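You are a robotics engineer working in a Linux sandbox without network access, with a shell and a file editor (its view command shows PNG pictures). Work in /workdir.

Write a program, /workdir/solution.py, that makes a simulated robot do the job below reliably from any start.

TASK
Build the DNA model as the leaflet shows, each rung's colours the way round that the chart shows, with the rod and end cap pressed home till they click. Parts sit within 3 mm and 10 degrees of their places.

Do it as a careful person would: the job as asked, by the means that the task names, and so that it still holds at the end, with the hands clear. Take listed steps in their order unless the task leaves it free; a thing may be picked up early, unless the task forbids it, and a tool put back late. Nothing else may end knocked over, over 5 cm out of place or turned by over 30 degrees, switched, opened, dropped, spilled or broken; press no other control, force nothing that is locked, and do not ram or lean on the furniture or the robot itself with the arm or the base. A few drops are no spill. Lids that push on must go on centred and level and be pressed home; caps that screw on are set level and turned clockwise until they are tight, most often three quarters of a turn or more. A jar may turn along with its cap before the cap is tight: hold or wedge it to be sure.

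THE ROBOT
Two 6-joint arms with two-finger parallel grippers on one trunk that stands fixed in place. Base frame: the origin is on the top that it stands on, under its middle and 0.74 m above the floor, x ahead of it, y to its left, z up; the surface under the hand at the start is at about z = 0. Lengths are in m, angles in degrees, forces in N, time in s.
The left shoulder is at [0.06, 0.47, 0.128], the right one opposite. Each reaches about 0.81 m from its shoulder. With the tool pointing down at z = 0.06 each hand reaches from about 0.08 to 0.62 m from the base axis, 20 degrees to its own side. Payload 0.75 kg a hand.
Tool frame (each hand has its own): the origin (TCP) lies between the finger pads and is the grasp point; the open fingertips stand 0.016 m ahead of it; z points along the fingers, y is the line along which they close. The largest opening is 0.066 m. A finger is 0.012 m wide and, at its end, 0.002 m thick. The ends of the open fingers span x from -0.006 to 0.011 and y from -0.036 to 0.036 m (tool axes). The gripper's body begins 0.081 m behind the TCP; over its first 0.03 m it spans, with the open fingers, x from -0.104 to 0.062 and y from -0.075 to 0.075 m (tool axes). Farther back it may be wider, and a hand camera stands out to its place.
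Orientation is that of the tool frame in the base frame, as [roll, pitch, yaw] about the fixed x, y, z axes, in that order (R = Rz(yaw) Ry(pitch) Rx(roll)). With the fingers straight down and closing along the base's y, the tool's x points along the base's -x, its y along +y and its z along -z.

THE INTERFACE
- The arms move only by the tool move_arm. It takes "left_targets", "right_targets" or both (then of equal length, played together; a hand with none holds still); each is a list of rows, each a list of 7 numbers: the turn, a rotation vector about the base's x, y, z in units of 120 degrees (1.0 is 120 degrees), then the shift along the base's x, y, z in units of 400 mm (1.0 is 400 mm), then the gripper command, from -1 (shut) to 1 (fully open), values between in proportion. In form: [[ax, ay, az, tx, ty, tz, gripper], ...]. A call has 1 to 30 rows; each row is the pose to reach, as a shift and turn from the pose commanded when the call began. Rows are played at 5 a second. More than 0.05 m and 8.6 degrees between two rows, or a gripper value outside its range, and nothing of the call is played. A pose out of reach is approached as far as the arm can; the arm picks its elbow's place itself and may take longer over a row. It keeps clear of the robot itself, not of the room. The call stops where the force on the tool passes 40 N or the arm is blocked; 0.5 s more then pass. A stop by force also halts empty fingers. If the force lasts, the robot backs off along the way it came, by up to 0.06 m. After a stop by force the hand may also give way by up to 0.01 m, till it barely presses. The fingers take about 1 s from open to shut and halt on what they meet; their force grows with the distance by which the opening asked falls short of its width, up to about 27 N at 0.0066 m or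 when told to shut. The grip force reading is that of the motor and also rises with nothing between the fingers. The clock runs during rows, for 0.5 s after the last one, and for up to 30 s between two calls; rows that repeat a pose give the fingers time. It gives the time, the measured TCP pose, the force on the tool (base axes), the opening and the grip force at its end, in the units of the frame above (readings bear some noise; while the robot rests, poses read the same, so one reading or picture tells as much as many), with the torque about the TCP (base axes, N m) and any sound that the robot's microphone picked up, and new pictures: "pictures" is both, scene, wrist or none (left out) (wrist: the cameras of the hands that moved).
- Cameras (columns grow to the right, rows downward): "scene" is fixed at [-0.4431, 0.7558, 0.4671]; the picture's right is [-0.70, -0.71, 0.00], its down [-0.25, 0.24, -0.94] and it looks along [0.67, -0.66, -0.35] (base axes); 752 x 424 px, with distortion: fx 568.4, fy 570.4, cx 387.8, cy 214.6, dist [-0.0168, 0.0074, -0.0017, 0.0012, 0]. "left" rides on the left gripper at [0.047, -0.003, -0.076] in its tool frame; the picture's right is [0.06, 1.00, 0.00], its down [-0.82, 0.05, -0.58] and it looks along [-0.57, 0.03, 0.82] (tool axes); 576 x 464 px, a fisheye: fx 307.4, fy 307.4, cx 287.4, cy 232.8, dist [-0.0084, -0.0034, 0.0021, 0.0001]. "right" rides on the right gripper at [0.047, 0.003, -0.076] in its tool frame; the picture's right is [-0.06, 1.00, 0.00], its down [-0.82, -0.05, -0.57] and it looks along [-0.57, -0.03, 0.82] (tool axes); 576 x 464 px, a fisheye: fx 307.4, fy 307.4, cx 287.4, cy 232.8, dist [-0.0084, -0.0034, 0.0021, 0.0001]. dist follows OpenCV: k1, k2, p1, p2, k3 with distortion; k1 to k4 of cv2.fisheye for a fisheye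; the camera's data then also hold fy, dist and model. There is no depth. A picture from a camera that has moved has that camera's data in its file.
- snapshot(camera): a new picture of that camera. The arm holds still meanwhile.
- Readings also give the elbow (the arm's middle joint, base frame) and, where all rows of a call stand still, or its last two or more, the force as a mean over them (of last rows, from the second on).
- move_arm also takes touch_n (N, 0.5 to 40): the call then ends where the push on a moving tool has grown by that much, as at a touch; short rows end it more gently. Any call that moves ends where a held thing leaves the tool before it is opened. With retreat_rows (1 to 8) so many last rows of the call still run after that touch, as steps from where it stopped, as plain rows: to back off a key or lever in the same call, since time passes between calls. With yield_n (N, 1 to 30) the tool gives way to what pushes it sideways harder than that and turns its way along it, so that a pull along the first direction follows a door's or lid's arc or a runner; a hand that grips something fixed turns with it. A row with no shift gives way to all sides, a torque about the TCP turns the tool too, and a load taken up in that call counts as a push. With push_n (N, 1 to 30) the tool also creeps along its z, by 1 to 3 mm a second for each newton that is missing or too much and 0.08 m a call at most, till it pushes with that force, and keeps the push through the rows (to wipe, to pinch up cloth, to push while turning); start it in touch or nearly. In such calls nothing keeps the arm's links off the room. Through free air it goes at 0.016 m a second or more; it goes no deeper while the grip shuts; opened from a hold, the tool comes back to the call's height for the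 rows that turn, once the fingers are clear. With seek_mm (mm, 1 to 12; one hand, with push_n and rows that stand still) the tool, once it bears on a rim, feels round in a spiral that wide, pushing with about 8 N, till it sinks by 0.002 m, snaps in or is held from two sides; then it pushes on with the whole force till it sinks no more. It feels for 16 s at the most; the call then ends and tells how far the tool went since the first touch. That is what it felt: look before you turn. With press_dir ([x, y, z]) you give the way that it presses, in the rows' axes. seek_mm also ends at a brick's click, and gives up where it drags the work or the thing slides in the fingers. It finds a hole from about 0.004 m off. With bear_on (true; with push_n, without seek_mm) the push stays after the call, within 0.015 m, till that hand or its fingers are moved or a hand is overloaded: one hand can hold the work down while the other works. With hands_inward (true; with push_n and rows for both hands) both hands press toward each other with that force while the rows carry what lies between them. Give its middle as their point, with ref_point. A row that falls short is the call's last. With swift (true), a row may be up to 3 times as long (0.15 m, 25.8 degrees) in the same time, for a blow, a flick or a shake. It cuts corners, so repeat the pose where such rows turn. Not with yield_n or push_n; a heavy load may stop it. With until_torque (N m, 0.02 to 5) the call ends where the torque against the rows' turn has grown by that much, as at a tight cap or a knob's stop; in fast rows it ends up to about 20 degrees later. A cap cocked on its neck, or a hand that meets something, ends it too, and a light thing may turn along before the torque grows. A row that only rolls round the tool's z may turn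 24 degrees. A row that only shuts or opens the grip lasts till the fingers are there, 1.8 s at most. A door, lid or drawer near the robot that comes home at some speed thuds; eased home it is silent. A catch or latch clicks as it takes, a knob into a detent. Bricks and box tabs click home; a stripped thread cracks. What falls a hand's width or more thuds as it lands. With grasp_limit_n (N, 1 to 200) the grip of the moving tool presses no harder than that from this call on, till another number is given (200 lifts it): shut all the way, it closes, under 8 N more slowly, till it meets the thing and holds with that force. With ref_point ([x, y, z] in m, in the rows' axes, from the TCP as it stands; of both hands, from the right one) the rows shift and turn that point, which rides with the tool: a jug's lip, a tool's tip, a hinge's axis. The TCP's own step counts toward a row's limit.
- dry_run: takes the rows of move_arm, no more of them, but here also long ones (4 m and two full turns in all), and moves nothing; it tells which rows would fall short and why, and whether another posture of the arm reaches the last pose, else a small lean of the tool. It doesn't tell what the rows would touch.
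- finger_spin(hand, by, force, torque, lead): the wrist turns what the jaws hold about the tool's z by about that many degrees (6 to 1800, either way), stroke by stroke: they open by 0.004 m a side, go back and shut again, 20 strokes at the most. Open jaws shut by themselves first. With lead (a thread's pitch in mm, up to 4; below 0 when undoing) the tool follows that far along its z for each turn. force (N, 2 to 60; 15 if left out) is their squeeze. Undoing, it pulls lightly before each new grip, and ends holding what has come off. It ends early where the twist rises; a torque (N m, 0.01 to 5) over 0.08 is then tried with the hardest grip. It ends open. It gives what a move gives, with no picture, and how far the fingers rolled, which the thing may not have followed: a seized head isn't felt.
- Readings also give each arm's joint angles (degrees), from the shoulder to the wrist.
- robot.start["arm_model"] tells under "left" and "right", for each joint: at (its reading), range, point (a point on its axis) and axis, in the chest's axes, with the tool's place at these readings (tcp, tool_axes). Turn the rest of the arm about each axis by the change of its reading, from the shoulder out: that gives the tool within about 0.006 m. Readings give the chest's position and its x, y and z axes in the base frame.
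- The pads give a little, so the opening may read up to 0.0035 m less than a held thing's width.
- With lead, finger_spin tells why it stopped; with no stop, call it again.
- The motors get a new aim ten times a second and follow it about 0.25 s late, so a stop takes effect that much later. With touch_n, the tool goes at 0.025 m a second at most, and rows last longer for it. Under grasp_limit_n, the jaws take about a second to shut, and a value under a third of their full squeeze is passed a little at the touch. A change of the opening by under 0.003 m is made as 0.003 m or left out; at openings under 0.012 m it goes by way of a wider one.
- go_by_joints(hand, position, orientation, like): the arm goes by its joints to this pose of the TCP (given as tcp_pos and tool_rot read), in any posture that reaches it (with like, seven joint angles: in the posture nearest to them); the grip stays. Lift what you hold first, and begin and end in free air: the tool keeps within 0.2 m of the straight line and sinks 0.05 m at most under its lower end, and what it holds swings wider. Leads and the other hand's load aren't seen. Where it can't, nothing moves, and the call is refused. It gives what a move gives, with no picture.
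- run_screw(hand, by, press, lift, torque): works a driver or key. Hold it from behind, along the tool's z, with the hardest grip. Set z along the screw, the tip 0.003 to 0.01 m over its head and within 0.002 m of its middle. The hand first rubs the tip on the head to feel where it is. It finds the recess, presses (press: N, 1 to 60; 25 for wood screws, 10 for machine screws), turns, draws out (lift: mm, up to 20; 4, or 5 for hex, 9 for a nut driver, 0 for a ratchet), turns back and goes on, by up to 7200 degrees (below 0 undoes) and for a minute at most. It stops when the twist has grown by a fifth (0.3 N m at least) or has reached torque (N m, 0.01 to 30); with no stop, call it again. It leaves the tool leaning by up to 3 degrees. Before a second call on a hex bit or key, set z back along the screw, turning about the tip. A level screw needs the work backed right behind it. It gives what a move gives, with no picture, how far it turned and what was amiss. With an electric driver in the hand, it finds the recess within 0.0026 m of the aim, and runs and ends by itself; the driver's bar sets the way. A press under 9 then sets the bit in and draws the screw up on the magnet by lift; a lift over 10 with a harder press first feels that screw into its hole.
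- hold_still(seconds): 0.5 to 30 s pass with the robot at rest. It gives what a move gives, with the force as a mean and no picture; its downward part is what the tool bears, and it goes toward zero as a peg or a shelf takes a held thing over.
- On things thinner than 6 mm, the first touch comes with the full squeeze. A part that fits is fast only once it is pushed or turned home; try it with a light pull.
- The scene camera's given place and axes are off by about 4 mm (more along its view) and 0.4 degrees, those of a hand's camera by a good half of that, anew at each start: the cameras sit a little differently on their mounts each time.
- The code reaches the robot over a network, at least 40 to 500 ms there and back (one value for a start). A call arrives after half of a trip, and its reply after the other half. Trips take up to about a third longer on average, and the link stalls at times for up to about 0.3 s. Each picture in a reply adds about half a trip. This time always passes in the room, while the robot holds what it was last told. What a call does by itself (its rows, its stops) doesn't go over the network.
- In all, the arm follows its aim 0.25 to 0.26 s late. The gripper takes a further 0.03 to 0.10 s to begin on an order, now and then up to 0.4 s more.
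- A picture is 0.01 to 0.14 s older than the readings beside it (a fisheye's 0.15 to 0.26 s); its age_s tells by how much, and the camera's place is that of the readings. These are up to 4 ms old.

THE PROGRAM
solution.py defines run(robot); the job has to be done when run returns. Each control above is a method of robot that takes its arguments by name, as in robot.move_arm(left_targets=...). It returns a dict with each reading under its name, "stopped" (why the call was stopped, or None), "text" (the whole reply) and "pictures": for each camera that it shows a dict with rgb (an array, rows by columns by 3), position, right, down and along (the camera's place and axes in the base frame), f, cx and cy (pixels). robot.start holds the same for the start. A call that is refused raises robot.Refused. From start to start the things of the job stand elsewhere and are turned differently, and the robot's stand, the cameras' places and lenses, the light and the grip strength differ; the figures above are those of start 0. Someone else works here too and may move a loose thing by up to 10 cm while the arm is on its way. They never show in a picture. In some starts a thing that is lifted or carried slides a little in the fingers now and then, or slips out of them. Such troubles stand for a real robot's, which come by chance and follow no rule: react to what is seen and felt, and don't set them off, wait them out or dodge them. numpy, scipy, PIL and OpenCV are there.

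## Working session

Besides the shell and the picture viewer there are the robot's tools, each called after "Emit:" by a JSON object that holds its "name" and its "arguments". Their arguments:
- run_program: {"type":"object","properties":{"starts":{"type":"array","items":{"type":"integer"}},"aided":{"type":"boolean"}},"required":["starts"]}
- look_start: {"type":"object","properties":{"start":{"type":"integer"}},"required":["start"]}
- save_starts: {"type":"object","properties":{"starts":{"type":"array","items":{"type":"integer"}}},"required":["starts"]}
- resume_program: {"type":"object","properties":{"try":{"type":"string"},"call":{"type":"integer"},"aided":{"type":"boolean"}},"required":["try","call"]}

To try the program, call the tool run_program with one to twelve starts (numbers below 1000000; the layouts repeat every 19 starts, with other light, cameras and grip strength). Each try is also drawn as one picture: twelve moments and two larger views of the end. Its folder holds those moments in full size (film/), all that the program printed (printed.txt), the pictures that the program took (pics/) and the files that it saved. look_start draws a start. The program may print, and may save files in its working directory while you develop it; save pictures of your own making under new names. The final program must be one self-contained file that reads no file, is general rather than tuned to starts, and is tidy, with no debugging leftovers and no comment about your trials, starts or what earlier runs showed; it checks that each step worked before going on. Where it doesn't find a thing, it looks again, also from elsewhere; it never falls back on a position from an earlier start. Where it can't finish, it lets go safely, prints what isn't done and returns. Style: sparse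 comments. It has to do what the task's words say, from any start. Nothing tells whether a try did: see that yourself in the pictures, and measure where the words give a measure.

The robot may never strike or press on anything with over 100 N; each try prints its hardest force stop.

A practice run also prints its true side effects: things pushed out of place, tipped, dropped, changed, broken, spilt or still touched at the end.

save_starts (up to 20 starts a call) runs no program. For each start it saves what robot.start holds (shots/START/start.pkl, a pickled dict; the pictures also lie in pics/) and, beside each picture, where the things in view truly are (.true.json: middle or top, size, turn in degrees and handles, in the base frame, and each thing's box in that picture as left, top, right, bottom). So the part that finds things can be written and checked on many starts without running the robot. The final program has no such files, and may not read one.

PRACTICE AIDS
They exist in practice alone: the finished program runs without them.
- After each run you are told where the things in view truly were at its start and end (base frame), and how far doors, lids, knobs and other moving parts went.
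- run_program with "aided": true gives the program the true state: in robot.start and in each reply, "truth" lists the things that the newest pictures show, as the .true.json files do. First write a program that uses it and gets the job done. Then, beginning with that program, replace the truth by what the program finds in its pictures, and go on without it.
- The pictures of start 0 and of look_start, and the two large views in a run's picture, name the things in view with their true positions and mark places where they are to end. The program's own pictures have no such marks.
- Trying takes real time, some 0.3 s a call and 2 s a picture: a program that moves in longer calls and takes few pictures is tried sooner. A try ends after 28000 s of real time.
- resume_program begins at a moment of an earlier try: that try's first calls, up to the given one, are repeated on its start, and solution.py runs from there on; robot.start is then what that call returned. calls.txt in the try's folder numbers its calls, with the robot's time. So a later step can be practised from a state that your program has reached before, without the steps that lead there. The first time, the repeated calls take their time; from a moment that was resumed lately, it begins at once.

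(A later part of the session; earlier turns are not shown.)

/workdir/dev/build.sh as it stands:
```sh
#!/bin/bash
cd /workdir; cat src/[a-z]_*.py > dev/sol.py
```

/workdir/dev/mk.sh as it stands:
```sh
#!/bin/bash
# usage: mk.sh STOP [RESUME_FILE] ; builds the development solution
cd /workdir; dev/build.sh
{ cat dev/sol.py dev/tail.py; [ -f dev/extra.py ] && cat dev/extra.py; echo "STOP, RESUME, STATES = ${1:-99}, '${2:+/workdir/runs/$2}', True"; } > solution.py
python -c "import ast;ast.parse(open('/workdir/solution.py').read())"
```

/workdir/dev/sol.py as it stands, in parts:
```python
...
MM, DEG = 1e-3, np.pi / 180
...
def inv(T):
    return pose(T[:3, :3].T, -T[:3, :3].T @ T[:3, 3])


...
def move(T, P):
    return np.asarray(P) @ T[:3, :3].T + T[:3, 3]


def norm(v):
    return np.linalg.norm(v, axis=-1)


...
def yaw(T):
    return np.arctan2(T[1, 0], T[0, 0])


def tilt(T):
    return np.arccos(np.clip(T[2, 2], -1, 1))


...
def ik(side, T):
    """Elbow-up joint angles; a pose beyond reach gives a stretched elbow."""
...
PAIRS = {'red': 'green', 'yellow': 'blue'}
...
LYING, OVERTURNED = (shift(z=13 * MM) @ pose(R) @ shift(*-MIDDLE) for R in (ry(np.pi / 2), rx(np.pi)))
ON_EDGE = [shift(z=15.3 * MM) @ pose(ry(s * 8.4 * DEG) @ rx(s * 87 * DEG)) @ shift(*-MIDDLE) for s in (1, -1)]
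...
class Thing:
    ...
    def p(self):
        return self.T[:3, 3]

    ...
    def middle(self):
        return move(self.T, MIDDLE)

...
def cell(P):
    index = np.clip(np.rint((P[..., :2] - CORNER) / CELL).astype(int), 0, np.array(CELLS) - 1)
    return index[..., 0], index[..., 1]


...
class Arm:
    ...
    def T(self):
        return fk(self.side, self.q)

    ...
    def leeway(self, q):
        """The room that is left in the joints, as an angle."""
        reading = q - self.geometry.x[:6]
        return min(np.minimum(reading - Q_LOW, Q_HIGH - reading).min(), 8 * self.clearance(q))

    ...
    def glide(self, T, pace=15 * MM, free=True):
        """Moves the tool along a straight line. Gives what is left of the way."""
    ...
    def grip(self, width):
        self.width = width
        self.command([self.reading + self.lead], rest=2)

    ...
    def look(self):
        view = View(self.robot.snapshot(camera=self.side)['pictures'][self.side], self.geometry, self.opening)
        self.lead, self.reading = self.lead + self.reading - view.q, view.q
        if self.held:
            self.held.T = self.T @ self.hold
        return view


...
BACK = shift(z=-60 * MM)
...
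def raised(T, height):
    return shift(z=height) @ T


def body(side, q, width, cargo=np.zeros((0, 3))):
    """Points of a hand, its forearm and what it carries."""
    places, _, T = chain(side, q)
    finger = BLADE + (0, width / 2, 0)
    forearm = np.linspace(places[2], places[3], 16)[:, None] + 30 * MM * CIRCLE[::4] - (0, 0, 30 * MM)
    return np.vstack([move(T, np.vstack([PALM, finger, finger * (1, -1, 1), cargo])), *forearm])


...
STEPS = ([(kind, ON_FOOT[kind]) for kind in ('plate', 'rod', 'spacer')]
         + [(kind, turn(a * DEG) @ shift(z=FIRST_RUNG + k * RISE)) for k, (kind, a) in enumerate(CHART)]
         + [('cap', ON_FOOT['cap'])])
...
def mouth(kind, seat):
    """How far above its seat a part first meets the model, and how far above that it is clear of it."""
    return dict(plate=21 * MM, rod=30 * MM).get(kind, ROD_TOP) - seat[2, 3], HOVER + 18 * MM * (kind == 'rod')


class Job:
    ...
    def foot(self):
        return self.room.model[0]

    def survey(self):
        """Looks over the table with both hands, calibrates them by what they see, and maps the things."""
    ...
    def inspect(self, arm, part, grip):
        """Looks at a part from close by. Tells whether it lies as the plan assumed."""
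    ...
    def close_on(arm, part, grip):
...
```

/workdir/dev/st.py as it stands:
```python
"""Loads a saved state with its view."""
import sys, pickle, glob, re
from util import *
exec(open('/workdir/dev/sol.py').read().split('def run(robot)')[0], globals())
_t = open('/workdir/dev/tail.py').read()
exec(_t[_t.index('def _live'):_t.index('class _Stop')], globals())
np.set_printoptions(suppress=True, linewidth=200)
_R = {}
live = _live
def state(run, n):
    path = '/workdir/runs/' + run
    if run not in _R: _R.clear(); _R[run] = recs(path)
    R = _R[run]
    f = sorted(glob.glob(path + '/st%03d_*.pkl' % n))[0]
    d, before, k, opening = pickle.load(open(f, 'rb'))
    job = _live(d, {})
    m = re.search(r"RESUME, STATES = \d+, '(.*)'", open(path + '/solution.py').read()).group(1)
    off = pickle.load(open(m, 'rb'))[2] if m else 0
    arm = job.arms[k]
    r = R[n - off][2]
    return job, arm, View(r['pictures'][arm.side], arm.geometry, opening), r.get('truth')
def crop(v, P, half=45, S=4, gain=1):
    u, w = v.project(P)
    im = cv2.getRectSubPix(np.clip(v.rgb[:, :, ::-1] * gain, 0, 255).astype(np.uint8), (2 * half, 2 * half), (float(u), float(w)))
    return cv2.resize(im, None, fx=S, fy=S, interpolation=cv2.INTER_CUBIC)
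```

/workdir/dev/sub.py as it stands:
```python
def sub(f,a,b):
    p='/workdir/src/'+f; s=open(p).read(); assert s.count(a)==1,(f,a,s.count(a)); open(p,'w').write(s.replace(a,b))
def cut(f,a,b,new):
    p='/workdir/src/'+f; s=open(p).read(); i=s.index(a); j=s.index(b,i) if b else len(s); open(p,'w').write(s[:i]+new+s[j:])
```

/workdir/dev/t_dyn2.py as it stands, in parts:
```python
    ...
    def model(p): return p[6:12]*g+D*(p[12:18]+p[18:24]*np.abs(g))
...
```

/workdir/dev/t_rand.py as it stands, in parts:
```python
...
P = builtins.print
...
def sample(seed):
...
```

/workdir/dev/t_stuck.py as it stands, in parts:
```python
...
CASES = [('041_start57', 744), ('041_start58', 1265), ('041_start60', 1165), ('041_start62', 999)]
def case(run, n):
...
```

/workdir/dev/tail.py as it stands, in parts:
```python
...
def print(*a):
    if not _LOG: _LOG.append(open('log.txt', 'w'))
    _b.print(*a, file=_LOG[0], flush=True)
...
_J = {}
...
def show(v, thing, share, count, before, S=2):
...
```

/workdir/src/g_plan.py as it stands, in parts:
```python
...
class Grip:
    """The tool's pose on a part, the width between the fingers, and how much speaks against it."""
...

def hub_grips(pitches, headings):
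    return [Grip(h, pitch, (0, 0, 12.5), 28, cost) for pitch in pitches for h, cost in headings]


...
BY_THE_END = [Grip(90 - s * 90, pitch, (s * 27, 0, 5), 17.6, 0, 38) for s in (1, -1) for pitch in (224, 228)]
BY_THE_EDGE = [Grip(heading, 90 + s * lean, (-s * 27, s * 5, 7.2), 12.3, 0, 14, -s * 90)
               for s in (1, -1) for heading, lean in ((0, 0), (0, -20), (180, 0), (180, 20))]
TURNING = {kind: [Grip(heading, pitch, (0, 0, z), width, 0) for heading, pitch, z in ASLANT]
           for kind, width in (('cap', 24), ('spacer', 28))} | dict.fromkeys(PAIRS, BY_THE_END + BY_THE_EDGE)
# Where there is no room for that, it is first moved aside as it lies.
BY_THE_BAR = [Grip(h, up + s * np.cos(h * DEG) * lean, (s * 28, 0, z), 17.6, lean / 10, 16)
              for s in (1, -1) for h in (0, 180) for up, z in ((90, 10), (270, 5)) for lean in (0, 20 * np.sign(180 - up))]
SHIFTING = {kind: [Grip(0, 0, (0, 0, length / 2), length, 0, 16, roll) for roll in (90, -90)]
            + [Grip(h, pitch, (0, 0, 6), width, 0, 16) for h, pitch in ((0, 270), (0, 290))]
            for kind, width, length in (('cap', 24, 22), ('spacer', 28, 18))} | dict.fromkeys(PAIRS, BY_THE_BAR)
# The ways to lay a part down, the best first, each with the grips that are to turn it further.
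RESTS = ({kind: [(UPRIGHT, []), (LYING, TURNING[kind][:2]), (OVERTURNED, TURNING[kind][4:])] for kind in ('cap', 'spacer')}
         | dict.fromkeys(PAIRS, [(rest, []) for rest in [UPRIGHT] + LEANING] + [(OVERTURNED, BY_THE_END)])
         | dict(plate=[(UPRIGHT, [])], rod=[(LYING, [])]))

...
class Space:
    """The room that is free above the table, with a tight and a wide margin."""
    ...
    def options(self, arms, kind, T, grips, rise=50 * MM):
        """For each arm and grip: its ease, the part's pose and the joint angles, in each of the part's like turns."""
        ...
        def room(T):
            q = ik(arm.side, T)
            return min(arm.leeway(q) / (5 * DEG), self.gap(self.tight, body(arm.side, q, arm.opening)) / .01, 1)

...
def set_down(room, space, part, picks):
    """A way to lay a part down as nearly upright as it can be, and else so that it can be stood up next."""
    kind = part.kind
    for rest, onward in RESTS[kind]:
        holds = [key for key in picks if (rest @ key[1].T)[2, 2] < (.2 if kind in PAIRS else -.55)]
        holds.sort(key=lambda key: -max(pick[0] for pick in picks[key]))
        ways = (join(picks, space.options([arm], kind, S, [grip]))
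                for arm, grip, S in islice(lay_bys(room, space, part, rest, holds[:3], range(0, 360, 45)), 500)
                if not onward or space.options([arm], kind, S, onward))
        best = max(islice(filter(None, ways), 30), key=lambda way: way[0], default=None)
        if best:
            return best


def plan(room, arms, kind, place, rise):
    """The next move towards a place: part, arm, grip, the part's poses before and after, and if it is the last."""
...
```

```bash
cd /workdir/dev; cat > q.py <<'EOF'
from sub import *
cut('g_plan.py', "BY_THE_BAR = ", "SHIFTING = ", """BY_THE_BAR = [Grip(90 - s * 90 + back, pitch, (s * 27, 0, z), 17.6, 0, 16) for s in (1, -1)
              for back, pitch, z in [(0, 90, 10), (180, 90, 10), (0, 68, 10)] + [(h, p, 5) for h in (0, 180) for p in (250, 270, 290)]]
""")
EOF
python q.py; ./build.sh; cat > q.py <<'EOF'
import t_rand
from t_rand import *
for K, seed in (('rung', 29), ('round', 1032), ('round', 1062), ('round', 1020), ('round', 1066), ('rung', 103)):
    t_rand.KINDS = K
    job, part, kind, seat, name, run = sample(seed)
    P(seed, kind, name, part.middle.round(3), [(t.kind, *t.p[:2].round(2).tolist(), round(yaw(t.T) / DEG)) for t in job.room.things if t not in job.room.model[1:] and norm(t.p - part.p) < .2])
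    for n in range(4):
        sp = Space(job.room, [part])
        P('   picks', [(a.side, g.name[:2], round(max(x[0] for x in v) / DEG)) for (a, g), v in sp.options(job.arms, kind, part.T, TURNING[kind]).items()])
        try: part, arm, grip, A, B, last = plan(job.room, job.arms, kind, job.foot.T @ seat, sum(mouth(kind, seat)))
        except Trouble as e: P(e); break
        P('  ', arm.side, grip.name, B[:3, 3].round(3), round(tilt(B) / DEG)); part.T = B
EOF
python q.py
```

```text
29 cap over [ 0.377 -0.005  0.013] [('cap', 0.38, -0.01, 106), ('foot', 0.26, -0.02, 107)]
   picks [('right', (180, 231), 15), ('right', (0, 321), 15), ('left', (180, 231), 15), ('left', (0, 321), 15)]
   left (180, 231, (0, 0, 8)) [0.372 0.    0.022] 180
   picks [('left', (180, 231), 15), ('left', (0, 321), 15), ('right', (180, 231), 15), ('right', (0, 321), 15)]
   left (180, 231, (0, 0, 8)) [0.372 0.    0.022] 180
   picks [('left', (180, 231), 15), ('left', (0, 321), 15), ('right', (180, 231), 15), ('right', (0, 321), 15)]
   left (180, 231, (0, 0, 8)) [0.372 0.    0.022] 180
   picks [('left', (180, 231), 15), ('left', (0, 321), 15), ('right', (180, 231), 15), ('right', (0, 321), 15)]
   left (180, 231, (0, 0, 8)) [0.372 0.    0.022] 180
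1032 cap over [0.422 0.093 0.013] [('cap', 0.42, 0.09, -74)]
   picks [('left', (180, 231), 15), ('left', (0, 321), 15), ('right', (180, 231), 15), ('right', (0, 321), 15)]
   left (180, 231, (0, 0, 8)) [0.404 0.064 0.022] 180
   picks [('left', (180, 231), 15), ('left', (0, 321), 15), ('right', (180, 231), 15), ('right', (0, 321), 15)]
   left (180, 231, (0, 0, 8)) [0.404 0.064 0.022] 180
   picks [('left', (180, 231), 15), ('left', (0, 321), 15), ('right', (180, 231), 15), ('right', (0, 321), 15)]
   left (180, 231, (0, 0, 8)) [0.404 0.064 0.022] 180
   picks [('left', (180, 231), 15), ('left', (0, 321), 15), ('right', (180, 231), 15), ('right', (0, 321), 15)]
   left (180, 231, (0, 0, 8)) [0.404 0.064 0.022] 180
1062 cap edge [0.327 0.052 0.013] [('cap', 0.33, 0.05, 142), ('foot', 0.24, 0.02, -90)]
   picks [('right', (180, 231), 3), ('right', (0, 321), 5)]
   right (0, 321, (0, 0, 8)) [0.34  0.032 0.022] 180
   picks [('right', (180, 231), 15), ('right', (0, 321), 15), ('left', (0, 321), 15), ('left', (180, 231), 15)]
   right (180, 231, (0, 0, 8)) [0.34  0.032 0.022] 180
   picks [('right', (180, 231), 15), ('right', (0, 321), 15), ('left', (0, 321), 15), ('left', (180, 231), 15)]
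   right (180, 231, (0, 0, 8)) [0.34  0.032 0.022] 180
   picks [('right', (180, 231), 15), ('right', (0, 321), 15), ('left', (0, 321), 15), ('left', (180, 231), 15)]
   right (180, 231, (0, 0, 8)) [0.34  0.032 0.022] 180
1020 cap edge [ 0.321 -0.019  0.013] [('cap', 0.32, -0.01, -78), ('foot', 0.24, 0.02, -90)]
   picks []
there is no way to take it
1066 spacer edge [0.399 0.337 0.013] [('red', 0.42, 0.15, 112), ('yellow', 0.38, 0.36, 174), ('spacer', 0.41, 0.33, 146), ('yellow', 0.3, 0.2, -25)]
   picks []
there is no way to take it
103 yellow edge [0.46  0.009 0.015] [('red', 0.39, 0.19, 1), ('yellow', 0.45, 0.0, 124), ('yellow', 0.45, -0.13, 7), ('foot', 0.28, -0.06, -177)]
   picks []
there is no way to take it
```

```bash
cd /workdir/dev; python - <<'EOF'
from sub import *
sub('g_plan.py', "range(0, 360, 45)), 500)", "range(0, 360, 45)), 0, 4000, 5)")
EOF
./build.sh; python q.py; (timeout 500 python t_rand.py rung 130 260 > /tmp/r1.txt &  timeout 500 python t_rand.py round 1080 1200 > /tmp/r2.txt; wait); cat /tmp/r1.txt /tmp/r2.txt
```

```text
29 cap over [ 0.377 -0.005  0.013] [('cap', 0.38, -0.01, 106), ('foot', 0.26, -0.02, 107)]
   picks [('right', (180, 231), 15), ('right', (0, 321), 15), ('left', (180, 231), 15), ('left', (0, 321), 15)]
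   right (180, 231, (0, 0, 8)) [ 0.204 -0.188  0.013] 90
   picks [('right', (0, 51), 15), ('right', (180, 141), 15), ('right', (0, 0), 15), ('right', (180, 180), 15), ('right', (180, 231), 15), ('right', (0, 321), 15)]
   right (180, 141, (0, 0, 13)) [ 0.212 -0.192  0.   ] 0
   picks [('left', (0, 51), 11), ('left', (180, 141), 13), ('right', (0, 51), 15), ('right', (180, 141), 15)]
   right (0, 75, (0, 0, 15)) [ 0.26  -0.023  0.242] 0
   picks [('right', (0, 51), 15), ('right', (180, 141), 15), ('left', (0, 51), 15), ('left', (180, 141), 15), ('left', (0, 0), 7), ('left', (180, 180), 7), ('right', (0, 0), 7), ('right', (180, 180), 7)]
   right (0, 75, (0, 0, 15)) [ 0.26  -0.023  0.242] 0
1032 cap over [0.422 0.093 0.013] [('cap', 0.42, 0.09, -74)]
   picks [('left', (180, 231), 15), ('left', (0, 321), 15), ('right', (180, 231), 15), ('right', (0, 321), 15)]
   left (0, 321, (0, 0, 8)) [0.431 0.216 0.013] 90
   picks [('left', (0, 51), 7), ('left', (180, 141), 7), ('left', (0, 0), 15), ('left', (180, 180), 15), ('left', (180, 231), 15), ('left', (0, 321), 15)]
   left (0, 51, (0, 0, 13)) [0.468 0.192 0.   ] 0
   picks [('left', (0, 51), 15), ('left', (180, 141), 15)]
   left (0, 55, (0, 0, 15)) [ 0.251 -0.059  0.242] 0
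   picks [('left', (0, 51), 7), ('left', (180, 141), 15), ('right', (180, 141), 7), ('right', (0, 51), 14), ('right', (0, 0), 7), ('right', (180, 180), 7), ('left', (0, 0), 7), ('left', (180, 180), 7)]
   right (0, 75, (0, 0, 15)) [ 0.251 -0.059  0.242] 0
1062 cap edge [0.327 0.052 0.013] [('cap', 0.33, 0.05, 142), ('foot', 0.24, 0.02, -90)]
   picks [('right', (180, 231), 3), ('right', (0, 321), 5)]
   right (0, 321, (0, 0, 8)) [ 0.317 -0.127  0.013] 90
   picks [('right', (0, 51), 15), ('right', (180, 141), 15), ('right', (0, 0), 15), ('right', (180, 180), 15), ('right', (0, 321), 12)]
   right (180, 141, (0, 0, 13)) [ 0.276 -0.128  0.   ] 0
   picks [('right', (0, 51), 15), ('right', (180, 141), 15), ('left', (180, 141), 0)]
   right (0, 65, (0, 0, 15)) [0.236 0.018 0.242] 0
   picks [('right', (0, 51), 15), ('right', (180, 141), 15), ('left', (0, 51), 15), ('left', (180, 141), 15), ('left', (0, 0), 7), ('left', (180, 180), 7), ('right', (0, 0), 7), ('right', (180, 180), 7)]
   left (0, 75, (0, 0, 15)) [0.236 0.018 0.242] 0
1020 cap edge [ 0.321 -0.019  0.013] [('cap', 0.32, -0.01, -78), ('foot', 0.24, 0.02, -90)]
   picks []
there is no way to take it
1066 spacer edge [0.399 0.337 0.013] [('red', 0.42, 0.15, 112), ('yellow', 0.38, 0.36, 174), ('spacer', 0.41, 0.33, 146), ('yellow', 0.3, 0.2, -25)]
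   picks []
there is no way to take it
103 yellow edge [0.46  0.009 0.015] [('red', 0.39, 0.19, 1), ('yellow', 0.45, 0.0, 124), ('yellow', 0.45, -0.13, 7), ('foot', 0.28, -0.06, -177)]
   picks []
there is no way to take it
175 040_start51 red edge [0.479 0.063] 45 foot [ 0.25 -0.02] 4 stuck0 0.1
181 040_start49 yellow edge [ 0.41  -0.164] -13 foot [ 0.44 -0.06] 10 stuck0 0.1
188 038_start45 red edge [ 0.242 -0.262] -70 foot [ 0.25 -0.06] 4 stuck0 0.1
197 040_start56 yellow edge [ 0.385 -0.076] -131 foot [ 0.26 -0.02] 14 stuck0 0.1
211 038_start41 yellow edge [0.252 0.105] 130 foot [ 0.23 -0.01] 13 stuck0 0.1
230 038_start47 spacer edge [0.187 0.055] 38 foot [ 0.28 -0.06] 3 stuck0 0.2
[(('cap', 'edge', 'ok1'), 1), (('cap', 'edge', 'ok2'), 1), (('cap', 'up', 'ok0'), 1), (('rung', 'edge', 'ok1'), 15), (('rung', 'edge', 'ok2'), 22), (('rung', 'edge', 'stuck0'), 5), (('rung', 'over', 'ok1'), 10), (('rung', 'over', 'ok2'), 18), (('rung', 'over', 'ok3'), 6), (('rung', 'up', 'ok0'), 19), (('rung', 'up', 'ok1'), 24), (('rung', 'up', 'ok2'), 2), (('spacer', 'edge', 'stuck0'), 1), (('spacer', 'over', 'ok3'), 2), (('spacer', 'up', 'ok0'), 3)] worst 13.1
1081 038_start47 spacer edge [0.184 0.052] -164 foot [ 0.28 -0.06] 3 stuck0 0.2
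1103 038_start45 spacer up [0.309 0.047] 0 foot [ 0.25 -0.06] 3 stuck0 0.1
[(('cap', 'edge', 'ok1'), 10), (('cap', 'edge', 'ok2'), 9), (('cap', 'edge', 'ok3'), 1), (('cap', 'over', 'ok2'), 23), (('cap', 'up', 'ok0'), 18), (('cap', 'up', 'ok1'), 2), (('spacer', 'edge', 'ok1'), 8), (('spacer', 'edge', 'ok2'), 10), (('spacer', 'edge', 'ok3'), 2), (('spacer', 'edge', 'stuck0'), 1), (('spacer', 'over', 'ok2'), 14), (('spacer', 'over', 'ok3'), 1), (('spacer', 'up', 'ok0'), 14), (('spacer', 'up', 'ok1'), 6), (('spacer', 'up', 'stuck0'), 1)] worst 7.3
```

```bash
cd /workdir/dev; python - <<'EOF'
from sub import *
cut('g_plan.py', "BY_THE_BAR = ", "SHIFTING = ", """BY_THE_BAR = ([Grip(90 - s * 90 + back, pitch, (s * 27, 0, z), 17.6, 0, 16) for s in (1, -1)
               for back, pitch, z in [(0, 90, 10), (180, 90, 10), (0, 68, 10)] + [(h, p, 5) for h in (0, 180) for p in (250, 270, 290)]]
              + [Grip(heading, pitch, (s * x, s * 5, 7.2), 12.3, 0, 14, -s * 90) for s in (1, -1) for heading in (0, 180)
                 for x, pitch in ((27, 90), (-27, 57), (-27, 123))])
""")
sub('g_plan.py', "+ [(OVERTURNED, BY_THE_END)])", "+ [(OVERTURNED, BY_THE_END)]\n                         + [(rest, BY_THE_EDGE) for rest in ON_EDGE])")
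EOF
./build.sh; (timeout 500 python t_rand.py rung 100 230 > /tmp/r1.txt &  timeout 500 python t_rand.py rung 260 390 > /tmp/r2.txt; wait); cat /tmp/r1.txt /tmp/r2.txt; python - <<'EOF'
from t_stuck import *
for run, n in CASES:
    job, part, views, truth = case(run, n)
    room = job.room
    room.things = [t for t in room.things if t is part or t.kind != part.kind or t in room.model]
    seat = STEPS[len(room.model) - 1][1]
    try: r = plan(room, job.arms, part.kind, job.foot.T @ seat, sum(mouth(part.kind, seat))); P(run, r[1].side, r[2].name, r[4][:3, 3].round(3), round(tilt(r[4]) / DEG))
    except Trouble as e: P(run, e)
EOF
```

```text
181 040_start49 yellow edge [ 0.41  -0.164] -13 foot [ 0.44 -0.06] 10 stuck0 0.1
[(('cap', 'edge', 'ok1'), 2), (('cap', 'edge', 'ok2'), 1), (('cap', 'over', 'ok3'), 1), (('cap', 'up', 'ok0'), 1), (('rung', 'edge', 'ok1'), 16), (('rung', 'edge', 'ok2'), 25), (('rung', 'edge', 'stuck0'), 1), (('rung', 'over', 'ok1'), 9), (('rung', 'over', 'ok2'), 20), (('rung', 'over', 'ok3'), 4), (('rung', 'up', 'ok0'), 18), (('rung', 'up', 'ok1'), 26), (('rung', 'up', 'ok2'), 1), (('spacer', 'over', 'ok3'), 2), (('spacer', 'up', 'ok0'), 3)] worst 7.6
324 038_start46 yellow edge [ 0.412 -0.096] -86 foot [ 0.33 -0.14] 8 stuck0 0.1
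363 038_start40 yellow edge [ 0.326 -0.016] 56 foot [ 0.24 -0.01] 14 stuck0 0.1
388 038_start46 yellow edge [ 0.428 -0.102] -109 foot [ 0.33 -0.14] 7 stuck0 0.1
[(('cap', 'edge', 'ok1'), 2), (('cap', 'edge', 'ok2'), 1), (('cap', 'over', 'ok2'), 2), (('cap', 'up', 'ok0'), 2), (('rung', 'edge', 'ok1'), 10), (('rung', 'edge', 'ok2'), 34), (('rung', 'edge', 'stuck0'), 3), (('rung', 'over', 'ok1'), 14), (('rung', 'over', 'ok2'), 16), (('rung', 'over', 'ok3'), 6), (('rung', 'up', 'ok0'), 13), (('rung', 'up', 'ok1'), 25), (('spacer', 'over', 'ok2'), 1), (('spacer', 'up', 'ok1'), 1)] worst 13.4
041_start57 right (180, 90, (27, -5, 7.2)) [ 0.31  -0.006  0.011] 42
041_start58 there is no way to take it
041_start60 there is no way to take it
041_start62 right (0, 270, (27, 0, 5)) [ 0.404 -0.16   0.022] 180
```

```bash
cd /workdir/dev; python - <<'EOF'
from sub import *
sub('g_plan.py', """def hub_grips(""", """def both_ways(heading, pitch, *more):
    \"\"\"One grip with the camera on either side.\"\"\"
    return [Grip(heading, pitch, *more), Grip(heading + 180, 180 - pitch, *more)]


def rung_grips(s):
    \"\"\"Grips on one half of a rung, for any way that it may lie: by the bar's sides, by its faces and by the bead.\"\"\"
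    sides = [both_ways(90 - s * 90, pitch, (s * 27, 0, z), 17.6, 0, 16)
             for pitch, z in ((68, 10), (90, 10), (250, 5), (270, 5), (290, 5))]
    faces = [both_ways(0, pitch, (s * x, s * 5, 7.2), 12.3, 0, 14, -s * 90) for x, pitch in ((27, 90), (-27, 57), (-27, 123))]
    bead = [both_ways(-s * 90, pitch, (s * 47.5, s * 18, z), 14, 10)
            for pitch, z in ((-25, 16), (0, 16), (25, 16), (68, 17), (90, 17), (270, 12), (295, 12))]
    return sum(sides + faces + bead, [])


def hub_grips(""")
cut('g_plan.py', "BY_THE_BAR = ", "# The ways to lay", """SHIFTING = {kind: both_ways(0, 0, (0, 0, length / 2), length, 0, 16, 90) + [Grip(0, 270, (0, 0, 6), width, 0, 16)]
            for kind, width, length in (('cap', 24, 22), ('spacer', 28, 18))} | dict.fromkeys(PAIRS, rung_grips(1) + rung_grips(-1))
""")
EOF
./build.sh; (timeout 500 python t_rand.py rung 100 230 > /tmp/r1.txt &  timeout 500 python t_rand.py rung 260 390 > /tmp/r2.txt; wait); cat /tmp/r1.txt /tmp/r2.txt; cat > q.py <<'EOF'
from t_stuck import *
for g in SHIFTING['cap']: P(g.name, g.T[:3,2].round(2), g.T[:3,1].round(2), g.T[:3,0].round(2))
for run, n in CASES:
    job, part, views, truth = case(run, n)
    room = job.room
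    room.things = [t for t in room.things if t is part or t.kind != part.kind or t in room.model]
    seat = STEPS[len(room.model) - 1][1]
    try: r = plan(room, job.arms, part.kind, job.foot.T @ seat, sum(mouth(part.kind, seat))); P(run, r[1].side, r[2].name, r[4][:3, 3].round(3), round(tilt(r[4]) / DEG))
    except Trouble as e: P(run, e)
EOF
python q.py
```

```text
[(('cap', 'edge', 'ok1'), 2), (('cap', 'edge', 'ok2'), 1), (('cap', 'over', 'ok3'), 1), (('cap', 'up', 'ok0'), 1), (('rung', 'edge', 'ok1'), 17), (('rung', 'edge', 'ok2'), 25), (('rung', 'over', 'ok1'), 9), (('rung', 'over', 'ok2'), 20), (('rung', 'over', 'ok3'), 4), (('rung', 'up', 'ok0'), 18), (('rung', 'up', 'ok1'), 26), (('rung', 'up', 'ok2'), 1), (('spacer', 'over', 'ok3'), 2), (('spacer', 'up', 'ok0'), 3)] worst 7.6
324 038_start46 yellow edge [ 0.412 -0.096] -86 foot [ 0.33 -0.14] 8 stuck0 0.1
363 038_start40 yellow edge [ 0.326 -0.016] 56 foot [ 0.24 -0.01] 14 stuck0 0.1
[(('cap', 'edge', 'ok1'), 2), (('cap', 'edge', 'ok2'), 1), (('cap', 'over', 'ok2'), 2), (('cap', 'up', 'ok0'), 2), (('rung', 'edge', 'ok1'), 9), (('rung', 'edge', 'ok2'), 35), (('rung', 'edge', 'ok3'), 1), (('rung', 'edge', 'stuck0'), 2), (('rung', 'over', 'ok1'), 14), (('rung', 'over', 'ok2'), 17), (('rung', 'over', 'ok3'), 5), (('rung', 'up', 'ok0'), 13), (('rung', 'up', 'ok1'), 25), (('spacer', 'over', 'ok2'), 1), (('spacer', 'up', 'ok1'), 1)] worst 13.5
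(0, 0, (0, 0, 11.0)) [ 1. -0.  0.] [-0. -0. -1.] [-0. -1.  0.]
(180, 180, (0, 0, 11.0)) [ 1.  0. -0.] [0. 0. 1.] [-0.  1. -0.]
(0, 270, (0, 0, 6)) [-0.  0.  1.] [-0. -1. -0.] [-1.  0. -0.]
041_start57 right (180, 90, (27, -5, 7.2)) [ 0.31  -0.006  0.011] 42
041_start58 there is no way to take it
041_start60 left (90, -90, (47.5, 18, 12)) [-0.012  0.128  0.022] 180
041_start62 right (0, 270, (27, 0, 5)) [ 0.404 -0.16   0.022] 180
```

```bash
cd /workdir/dev; cat > q.py <<'EOF'
from t_stuck import *
job, part, views, truth = case(*CASES[1])
room = job.room; sp = Space(room, [part])
P(part.T.round(3), [(t.kind, t.p.round(3)) for t in room.things if norm(t.p - part.p) < .25 and t not in room.model[1:]])
for g in SHIFTING['yellow']:
    T = part.T @ g.T
    if T[2, 2] > -.5: continue
    out = []
    for a in job.arms:
        q = ik(a.side, T); B = body(a.side, q, g.gape)
        gaps = [(B - T[:3, 2] * b)[:, 2] - sp.tight[cell(B - T[:3, 2] * b)] for b in (0, .012, .025, .04, .06)]
        k = np.argmin([x.min() for x in gaps])
        out.append((round(min(a.leeway(ik(a.side, X)) for X in (T, T @ BACK, raised(T, .05))) / DEG), round(gaps[k].min() / MM), k, (move(inv(T), B[gaps[k].argmin()]) / MM).round()))
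    P(g.name, out)
EOF
python q.py
```

```text
[[ 0.61   0.76   0.224  0.35 ]
 [-0.787  0.613  0.063  0.045]
 [-0.089 -0.215  0.973  0.005]
 [ 0.     0.     0.     1.   ]] [('foot', array([ 0.272, -0.003,  0.   ])), ('yellow', array([0.35 , 0.045, 0.005]))]
(0, 68, (27, 0, 10)) [(-4, -111, np.int64(0), array([-35.,  75., -81.])), (-9, -164, np.int64(0), array([ 6., 55., 25.]))]
(180, 112, (27, 0, 10)) [(33, -108, np.int64(0), array([ 35., -50., -81.])), (-9, -164, np.int64(0), array([ -0., -54.,  24.]))]
(0, 90, (27, 0, 10)) [(-9, -75, np.int64(0), array([-23.,  62., -81.])), (-9, -153, np.int64(0), array([-3., 44.,  3.]))]
(180, 90, (27, 0, 10)) [(17, -74, np.int64(0), array([ 35., -62., -81.])), (-9, -153, np.int64(0), array([  9., -43.,   3.]))]
(-90, 68, (47.5, 18, 17)) [(-8, 2, np.int64(0), array([ -3., -20.,  16.])), (-9, -144, np.int64(0), array([90., -1., 67.]))]
(90, 112, (47.5, 18, 17)) [(-8, 2, np.int64(0), array([ 8., 20., 16.])), (-9, -147, np.int64(0), array([-72.,  -3.,  55.]))]
(-90, 90, (47.5, 18, 17)) [(-5, 3, np.int64(0), array([ -3., -20.,  16.])), (-9, -2, np.int64(0), array([ 29., -29.,  27.]))]
(90, 90, (47.5, 18, 17)) [(-5, -50, np.int64(0), array([-97., -25., -81.])), (-9, -61, np.int64(0), array([-91., -17., -71.]))]
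(180, 68, (-27, 0, 10)) [(-9, -79, np.int64(0), array([ 23., -63., -81.])), (-9, -148, np.int64(0), array([-19., -40., -22.]))]
(360, 112, (-27, 0, 10)) [(-10, -81, np.int64(0), array([-35.,  62., -81.])), (-9, -156, np.int64(0), array([ 22.,  38., -12.]))]
(180, 90, (-27, 0, 10)) [(30, -91, np.int64(0), array([ 23., -75., -81.])), (-9, -197, np.int64(0), array([ -6., -50.,  27.]))]
(360, 90, (-27, 0, 10)) [(-6, -90, np.int64(0), array([-23.,  75., -81.])), (-9, -198, np.int64(0), array([12., 51., 28.]))]
(90, 25, (-47.5, -18, 16)) [(17, -212, np.int64(0), array([-28.,  38., -62.])), (13, -212, np.int64(0), array([-28.,  38., -62.]))]
(270, 155, (-47.5, -18, 16)) [(17, -212, np.int64(0), array([ 34., -38., -62.])), (13, -212, np.int64(0), array([ 34., -38., -62.]))]
(90, 68, (-47.5, -18, 17)) [(34, -159, np.int64(0), array([-13.,  18., -13.])), (19, -159, np.int64(0), array([-13.,  18., -13.]))]
(270, 112, (-47.5, -18, 17)) [(34, -159, np.int64(0), array([ 18., -18., -13.])), (18, -159, np.int64(0), array([ 18., -18., -13.]))]
(90, 90, (-47.5, -18, 17)) [(35, -119, np.int64(0), array([-97.,  25., -81.])), (-9, -193, np.int64(0), array([-29.,  -5.,  26.]))]
(270, 90, (-47.5, -18, 17)) [(35, -99, np.int64(0), array([ 32., -38., -52.])), (-9, -195, np.int64(0), array([33.,  3., 27.]))]
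```

```bash
cd /workdir/runs; for d in 0[23]*_start* 040_start*; do [ -f $d/log.txt ] || continue; grep -q "^DROP" $d/log.txt && continue; n=$(grep -c "left the tool" $d/log.txt); [ $n -gt 0 ] && echo $d $(grep "LOST" $d/log.txt | awk '{print $2}' | tr '\n' ' '); done; echo; echo plate/rod picks: $(cat 0[234]*_start*/log.txt | grep -c "  move plate"); python - <<'EOF'
import glob,re,numpy as np,collections
c=collections.Counter(); big=collections.defaultdict(list)
for f in sorted(glob.glob('0[34]*_start*/log.txt')):
    for l in open(f):
        m=re.match(r'\s+HOLD (\w+) (\w+) \[(.*)\]',l)
        if m:
            v=np.array(m.group(3).split(),float); c[m.group(1)]+=1
            if np.linalg.norm(v[:3])>3.5 or np.abs(v[3:]).max()>5: big[m.group(1)].append((f[:12],v.tolist()))
print(c)
for k,v in big.items(): print(k,len(v),v[:7])
EOF
```

```text
022_start0 red
027_start35 cap
027_start37 red
029_start6
033_start4 red
038_start38 red
040_start50 red yellow

plate/rod picks: 51
Counter({'red': 204, 'yellow': 203, 'spacer': 32, 'cap': 31, 'plate': 30, 'rod': 30})
spacer 3 [('033_start23/', [1.7, -0.1, -3.1, -0.0, -1.3, -0.0]), ('038_start40/', [4.0, -0.7, -2.0, 0.1, 0.2, 0.1]), ('041_start59/', [2.4, -0.9, -3.7, 0.0, -0.5, 0.0])]
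red 7 [('033_start23/', [-1.0, 0.4, 3.4, -0.9, 1.5, -0.6]), ('040_start51/', [1.7, -0.8, 0.4, 4.3, 0.3, -5.8]), ('040_start51/', [1.8, -0.8, 0.3, 4.1, 0.2, -6.1]), ('040_start52/', [0.8, -0.4, -1.4, 6.4, 0.2, -6.9]), ('040_start52/', [4.4, -0.3, -1.8, -0.9, 0.4, -0.0]), ('041_start60/', [1.9, -0.1, 0.2, -4.6, 0.8, 5.2]), ('041_start60/', [2.5, -0.5, -2.6, 0.2, 0.7, 0.1])]
plate 2 [('038_start38/', [-0.3, -0.0, -0.5, -0.0, 5.7, 0.1]), ('040_start49/', [3.5, -0.6, -1.1, 0.1, 2.2, -0.1])]
cap 1 [('040_start48/', [0.2, -0.5, 3.6, -0.0, 0.4, -0.0])]
yellow 3 [('040_start52/', [1.0, -0.5, 0.7, 0.3, 6.2, -0.7]), ('040_start52/', [1.0, -0.5, 0.7, 0.4, 6.2, -0.7]), ('040_start54/', [4.5, -0.6, 0.5, 0.0, 0.6, 0.5])]
```

```bash
cd /workdir/runs; for d in 022_start0 027_start35 027_start37 029_start6 033_start4 038_start38 040_start50; do echo $d; grep -n "left the tool\|LOST\|  move \|opening 0" $d/log.txt | grep -B3 "LOST\|TROUBLE" | cut -c1-150 | grep -v "^--" ; done 2>&1 | head -60
```

```text
022_start0
808:   opening 0.0268 [-0.2  1.1  0.8 -0.3 -0.1  0.1]
811:   REPLY 451 {'hardest press of base, trunk or arm so far': '32 N', 'stops so far': 1, 'stopped in row 5 (left hand)': 'the held thing left the to
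834:stopped in row 5 (left hand): the held thing left the tool; the commanded pose is now the measured one
835:  TROUBLE red stopped in row 5 (left hand): the held thing left the tool; the commanded pose is now the measured one
838:  LOST red [0.364 0.233 0.098] 0.0
027_start35
588:   opening 0.023 [ 0.5  0.7 -0.2 -0.2  0.4 -0.5]
589:   REPLY 519 {'heard': 'thud', 'stopped in row 9 (left hand)': 'the held thing left the tool; the commanded pose is now the measured one'}
611:stopped in row 9 (left hand): the held thing left the tool; the commanded pose is now the measured one
612:  TROUBLE cap stopped in row 9 (left hand): the held thing left the tool; the commanded pose is now the measured one
614:  LOST cap [0.273 0.261 0.178] 0.0
027_start37
393:   opening 0.0267 [ 0.1  0.2  0.6 -0.1 -0.1  0.5]
394:   REPLY 356 {'stopped in row 8 (left hand)': 'the held thing left the tool; the commanded pose is now the measured one'}
415:stopped in row 8 (left hand): the held thing left the tool; the commanded pose is now the measured one
416:  TROUBLE red stopped in row 8 (left hand): the held thing left the tool; the commanded pose is now the measured one
418:  LOST red [0.305 0.161 0.129] 0.0
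029_start6
033_start4
463:   opening 0.0261 [ 0.8  0.9 -0.1  0.1 -0.4 -0. ]
465:   REPLY 400 {'stopped in row 5 (left hand)': 'the held thing left the tool; the commanded pose is now the measured one'}
486:stopped in row 5 (left hand): the held thing left the tool; the commanded pose is now the measured one
487:  TROUBLE red stopped in row 5 (left hand): the held thing left the tool; the commanded pose is now the measured one
489:  LOST red [0.205 0.162 0.087] 0.0
038_start38
423:   opening 0.0266 [ 1.1 -0.1  1.1 -0.  -0.2 -0.1]
425:   REPLY 393 {'heard': 'thud', 'stopped in row 8 (right hand)': 'the held thing left the tool; the commanded pose is now the measured one'}
447:stopped in row 8 (right hand): the held thing left the tool; the commanded pose is now the measured one
448:  TROUBLE red stopped in row 8 (right hand): the held thing left the tool; the commanded pose is now the measured one
450:  LOST red [0.197 0.073 0.208] 0.0
040_start50
315:   opening 0.0266 [-1.1  0.4  0.8  0.   0.3  0.3]
317:   REPLY 297 {'stopped in row 4 (left hand)': 'the held thing left the tool; the commanded pose is now the measured one'}
338:stopped in row 4 (left hand): the held thing left the tool; the commanded pose is now the measured one
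339:  TROUBLE red stopped in row 4 (left hand): the held thing left the tool; the commanded pose is now the measured one
341:  LOST red [0.488 0.259 0.112] 0.0
413:   opening 0.0262 [ 0.9 -1.6  0.9  0.2  0.2  0.4]
414:   REPLY 383 {'stopped in row 5 (right hand)': 'the held thing left the tool; the commanded pose is now the measured one'}
435:stopped in row 5 (right hand): the held thing left the tool; the commanded pose is now the measured one
436:  TROUBLE yellow stopped in row 5 (right hand): the held thing left the tool; the commanded pose is now the measured one
438:  LOST yellow [ 0.356 -0.169  0.078] 0.0
```

```bash
cd /workdir; cp dev/extra.py dev/probe_slip.py; cat > dev/extra.py <<'EOF'
def _build(self):
    self.survey(); room = self.room; robot = _J['robot']
    for kind, seat in STEPS[:2]:
        for h in (12, 20, 28, 36, 45, 60):
            part, arm, grip, part.T, place, last = plan(room, self.arms, kind, self.foot.T @ seat, sum(mouth(kind, seat)))
            self.inspect(arm, part, grip)
            was = part.T
            self.close_on(arm, part, grip)
            arm.glide(raised(arm.T, h * MM), 5 * MM)
            arm.held = None; arm.grip(grip.width + 6 * MM); arm.grip(grip.gape)
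            arm.glide(arm.T @ BACK); part.T = was
            show(arm.look(), part, 0, 0, was)
            t = [t for t in robot.truth if ('plate' if kind == 'plate' else 'rod') in t['name']]
            _b.print(kind, h, [(x['centre'], x['tilt']) for x in t])
            if not t or t[0]['tilt'] > 15: break
Job.build = _build
EOF
dev/mk.sh 99
```

```text
(no output)
```

Emit:
{"name": "run_program", "arguments": {"starts": [57,59,61], "aided": true}}

```text
start 57: the program ran to its end; ended at 251 s after 162 calls; force stops 0; side effects: none; picture: runs/042_start57/film.png
truly, at the start (base frame, m): model foot middle [0.131, -0.013, 0.017], turned 101.0 degrees; black spacer middle [0.362, 0.131, 0.01], turned -149.0 degrees; red and green rung middle [0.141, -0.232, 0.012], turned -167.0 degrees; red and green rung middle [0.349, 0.361, 0.012], turned -85.0 degrees; yellow and blue rung middle [0.152, 0.183, 0.012], turned 5.0 degrees; yellow and blue rung middle [0.317, 0.044, 0.012], turned -9.0 degrees; yellow and blue rung middle [0.341, -0.511, 0.012], turned -34.0 degrees; red and green rung middle [0.179, 0.115, 0.012], turned 3.0 degrees; yellow and blue rung middle [0.303, -0.081, 0.012], turned -58.0 degrees; red and green rung middle [0.202, 0.267, 0.012], turned -1.0 degrees; red and green rung middle [0.324, 0.19, 0.012], turned 0.0 degrees; yellow and blue rung middle [0.116, -0.151, 0.012], turned -2.0 degrees; yellow and blue rung middle [0.314, -0.206, 0.012], turned 166.0 degrees; red and green rung middle [0.029, -0.345, 0.012], turned 2.0 degrees; name plate middle [0.238, -0.363, 0.043], turned -13.0 degrees; centre rod middle [0.309, -0.379, 0.13], turned -103.0 degrees
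truly, at the end (base frame, m): model foot middle [0.131, -0.013, 0.017], turned 101.0 degrees; black spacer middle [0.362, 0.131, 0.01], turned -149.0 degrees; red and green rung middle [0.141, -0.232, 0.012], turned -167.0 degrees; red and green rung middle [0.349, 0.361, 0.012], turned -85.0 degrees; yellow and blue rung middle [0.152, 0.183, 0.012], turned 5.0 degrees; yellow and blue rung middle [0.317, 0.044, 0.012], turned -9.0 degrees; yellow and blue rung middle [0.341, -0.511, 0.012], turned -34.0 degrees; red and green rung middle [0.179, 0.115, 0.012], turned 3.0 degrees; yellow and blue rung middle [0.303, -0.081, 0.012], turned -58.0 degrees; red and green rung middle [0.202, 0.267, 0.012], turned -1.0 degrees; red and green rung middle [0.324, 0.19, 0.012], turned 0.0 degrees; yellow and blue rung middle [0.116, -0.151, 0.012], turned -2.0 degrees; yellow and blue rung middle [0.314, -0.206, 0.012], turned 166.0 degrees; red and green rung middle [0.029, -0.345, 0.012], turned 2.0 degrees; name plate middle [0.218, -0.415, 0.002], turned -11.0 degrees; centre rod middle [0.3, -0.383, 0.13], turned -96.0 degrees
plate 12 [([0.238, -0.365, 0.043], 0)]
plate 20 [([0.235, -0.367, 0.047], 7)]
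plate 28 [([0.219, -0.413, 0.005], 100)]
rod 12 [([0.305, -0.384, 0.13], 0)]
rod 20 [([0.305, -0.383, 0.13], 0)]
rod 28 [([0.303, -0.384, 0.13], 0)]
rod 36 [([0.302, -0.384, 0.13], 0)]
rod 45 [([0.302, -0.383, 0.13], 0)]
rod 60 [([0.3, -0.383, 0.13], 0)]
0 steps;

start 59: the program ran to its end; ended at 282 s after 170 calls; force stops 0; side effects: dna rod is still touched; picture: runs/042_start59/film.png
truly, at the start (base frame, m): model foot middle [0.239, -0.009, 0.017], turned -96.0 degrees; black spacer middle [0.41, 0.391, 0.01], turned 177.0 degrees; red and green rung middle [0.214, -0.255, 0.012], turned 176.0 degrees; red and green rung middle [0.411, 0.303, 0.012], turned -8.0 degrees; yellow and blue rung middle [0.219, 0.194, 0.012], turned 179.0 degrees; yellow and blue rung middle [0.44, 0.084, 0.012], turned 177.0 degrees; yellow and blue rung middle [0.395, -0.309, 0.012], turned 12.0 degrees; red and green rung middle [0.234, 0.119, 0.012], turned -10.0 degrees; yellow and blue rung middle [0.428, 0.015, 0.012], turned -2.0 degrees; red and green rung middle [0.138, 0.313, 0.012], turned -64.0 degrees; red and green rung middle [0.431, 0.228, 0.012], turned -7.0 degrees; yellow and blue rung middle [0.227, -0.155, 0.012], turned 151.0 degrees; yellow and blue rung middle [0.398, -0.199, 0.012], turned -1.0 degrees; red and green rung middle [0.212, -0.38, 0.012], turned 142.0 degrees; name plate middle [0.351, -0.408, 0.043], turned -11.0 degrees; centre rod middle [0.423, -0.421, 0.13], turned -101.0 degrees
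truly, at the end (base frame, m): model foot middle [0.239, -0.009, 0.017], turned -96.0 degrees; black spacer middle [0.41, 0.391, 0.01], turned 177.0 degrees; red and green rung middle [0.214, -0.255, 0.012], turned 176.0 degrees; red and green rung middle [0.411, 0.303, 0.012], turned -8.0 degrees; yellow and blue rung middle [0.219, 0.194, 0.012], turned 179.0 degrees; yellow and blue rung middle [0.44, 0.084, 0.012], turned 177.0 degrees; yellow and blue rung middle [0.395, -0.309, 0.012], turned 12.0 degrees; red and green rung middle [0.234, 0.119, 0.012], turned -10.0 degrees; yellow and blue rung middle [0.428, 0.015, 0.012], turned -2.0 degrees; red and green rung middle [0.138, 0.313, 0.012], turned -64.0 degrees; red and green rung middle [0.431, 0.228, 0.012], turned -7.0 degrees; yellow and blue rung middle [0.227, -0.155, 0.012], turned 151.0 degrees; yellow and blue rung middle [0.398, -0.199, 0.012], turned -1.0 degrees; red and green rung middle [0.212, -0.38, 0.012], turned 142.0 degrees; name plate middle [0.338, -0.46, 0.002], turned -11.0 degrees; centre rod middle [0.383, -0.381, 0.139], turned -99.0 degrees
plate 12 [([0.351, -0.41, 0.043], 0)]
plate 20 [([0.349, -0.414, 0.043], 14)]
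plate 28 [([0.348, -0.417, 0.043], 14)]
plate 36 [([0.338, -0.46, 0.002], 90)]
rod 12 [([0.423, -0.42, 0.13], 3)]
rod 20 [([0.419, -0.426, 0.13], 0)]
rod 28 [([0.419, -0.426, 0.13], 0)]
rod 36 [([0.414, -0.417, 0.13], 5)]
rod 45 [([0.412, -0.414, 0.129], 7)]
rod 60 [([0.383, -0.381, 0.139], 23)]
0 steps;

start 61: the program ran to its end; ended at 260 s after 185 calls; force stops 0; side effects: dna rod is still touched; picture: runs/042_start61/film.png
truly, at the start (base frame, m): model foot middle [0.421, 0.037, 0.017], turned -100.0 degrees; black spacer middle [0.203, 0.395, 0.01], turned -20.0 degrees; red and green rung middle [0.288, -0.196, 0.012], turned -85.0 degrees; red and green rung middle [0.388, 0.305, 0.012], turned -4.0 degrees; yellow and blue rung middle [0.421, 0.495, 0.012], turned -170.0 degrees; yellow and blue rung middle [0.432, 0.169, 0.012], turned -173.0 degrees; yellow and blue rung middle [0.323, -0.468, 0.012], turned 38.0 degrees; red and green rung middle [0.395, 0.39, 0.012], turned -159.0 degrees; yellow and blue rung middle [0.436, -0.116, 0.012], turned 179.0 degrees; red and green rung middle [0.147, 0.286, 0.012], turned 111.0 degrees; red and green rung middle [0.424, 0.24, 0.012], turned 0.0 degrees; yellow and blue rung middle [0.221, 0.016, 0.012], turned -118.0 degrees; yellow and blue rung middle [0.464, -0.206, 0.012], turned -4.0 degrees; red and green rung middle [0.2, -0.327, 0.012], turned -77.0 degrees; name plate middle [0.387, -0.342, 0.043], turned 34.0 degrees; centre rod middle [0.447, -0.301, 0.13], turned -56.0 degrees
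truly, at the end (base frame, m): model foot middle [0.421, 0.037, 0.017], turned -100.0 degrees; black spacer middle [0.203, 0.395, 0.01], turned -20.0 degrees; red and green rung middle [0.288, -0.196, 0.012], turned -85.0 degrees; red and green rung middle [0.388, 0.305, 0.012], turned -4.0 degrees; yellow and blue rung middle [0.421, 0.495, 0.012], turned -170.0 degrees; yellow and blue rung middle [0.432, 0.169, 0.012], turned -173.0 degrees; yellow and blue rung middle [0.323, -0.468, 0.012], turned 38.0 degrees; red and green rung middle [0.395, 0.39, 0.012], turned -159.0 degrees; yellow and blue rung middle [0.436, -0.116, 0.012], turned 179.0 degrees; red and green rung middle [0.147, 0.286, 0.012], turned 111.0 degrees; red and green rung middle [0.424, 0.24, 0.012], turned 0.0 degrees; yellow and blue rung middle [0.221, 0.016, 0.012], turned -118.0 degrees; yellow and blue rung middle [0.464, -0.206, 0.012], turned -4.0 degrees; red and green rung middle [0.2, -0.327, 0.012], turned -77.0 degrees; name plate middle [0.381, -0.349, 0.047], turned 35.0 degrees; centre rod middle [0.423, -0.258, 0.131], turned -64.0 degrees
plate 12 [([0.387, -0.342, 0.043], 0)]
plate 20 [([0.386, -0.341, 0.047], 7)]
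plate 28 [([0.386, -0.34, 0.043], 0)]
plate 36 [([0.384, -0.341, 0.043], 0)]
plate 45 [([0.383, -0.339, 0.043], 14)]
plate 60 [([0.386, -0.345, 0.047], 16)]
rod 12 [([0.444, -0.303, 0.13], 0)]
rod 20 [([0.444, -0.304, 0.13], 0)]
rod 28 [([0.443, -0.304, 0.13], 0)]
rod 36 [([0.441, -0.306, 0.13], 0)]
rod 45 [([0.423, -0.258, 0.131], 26)]
0 steps;
```

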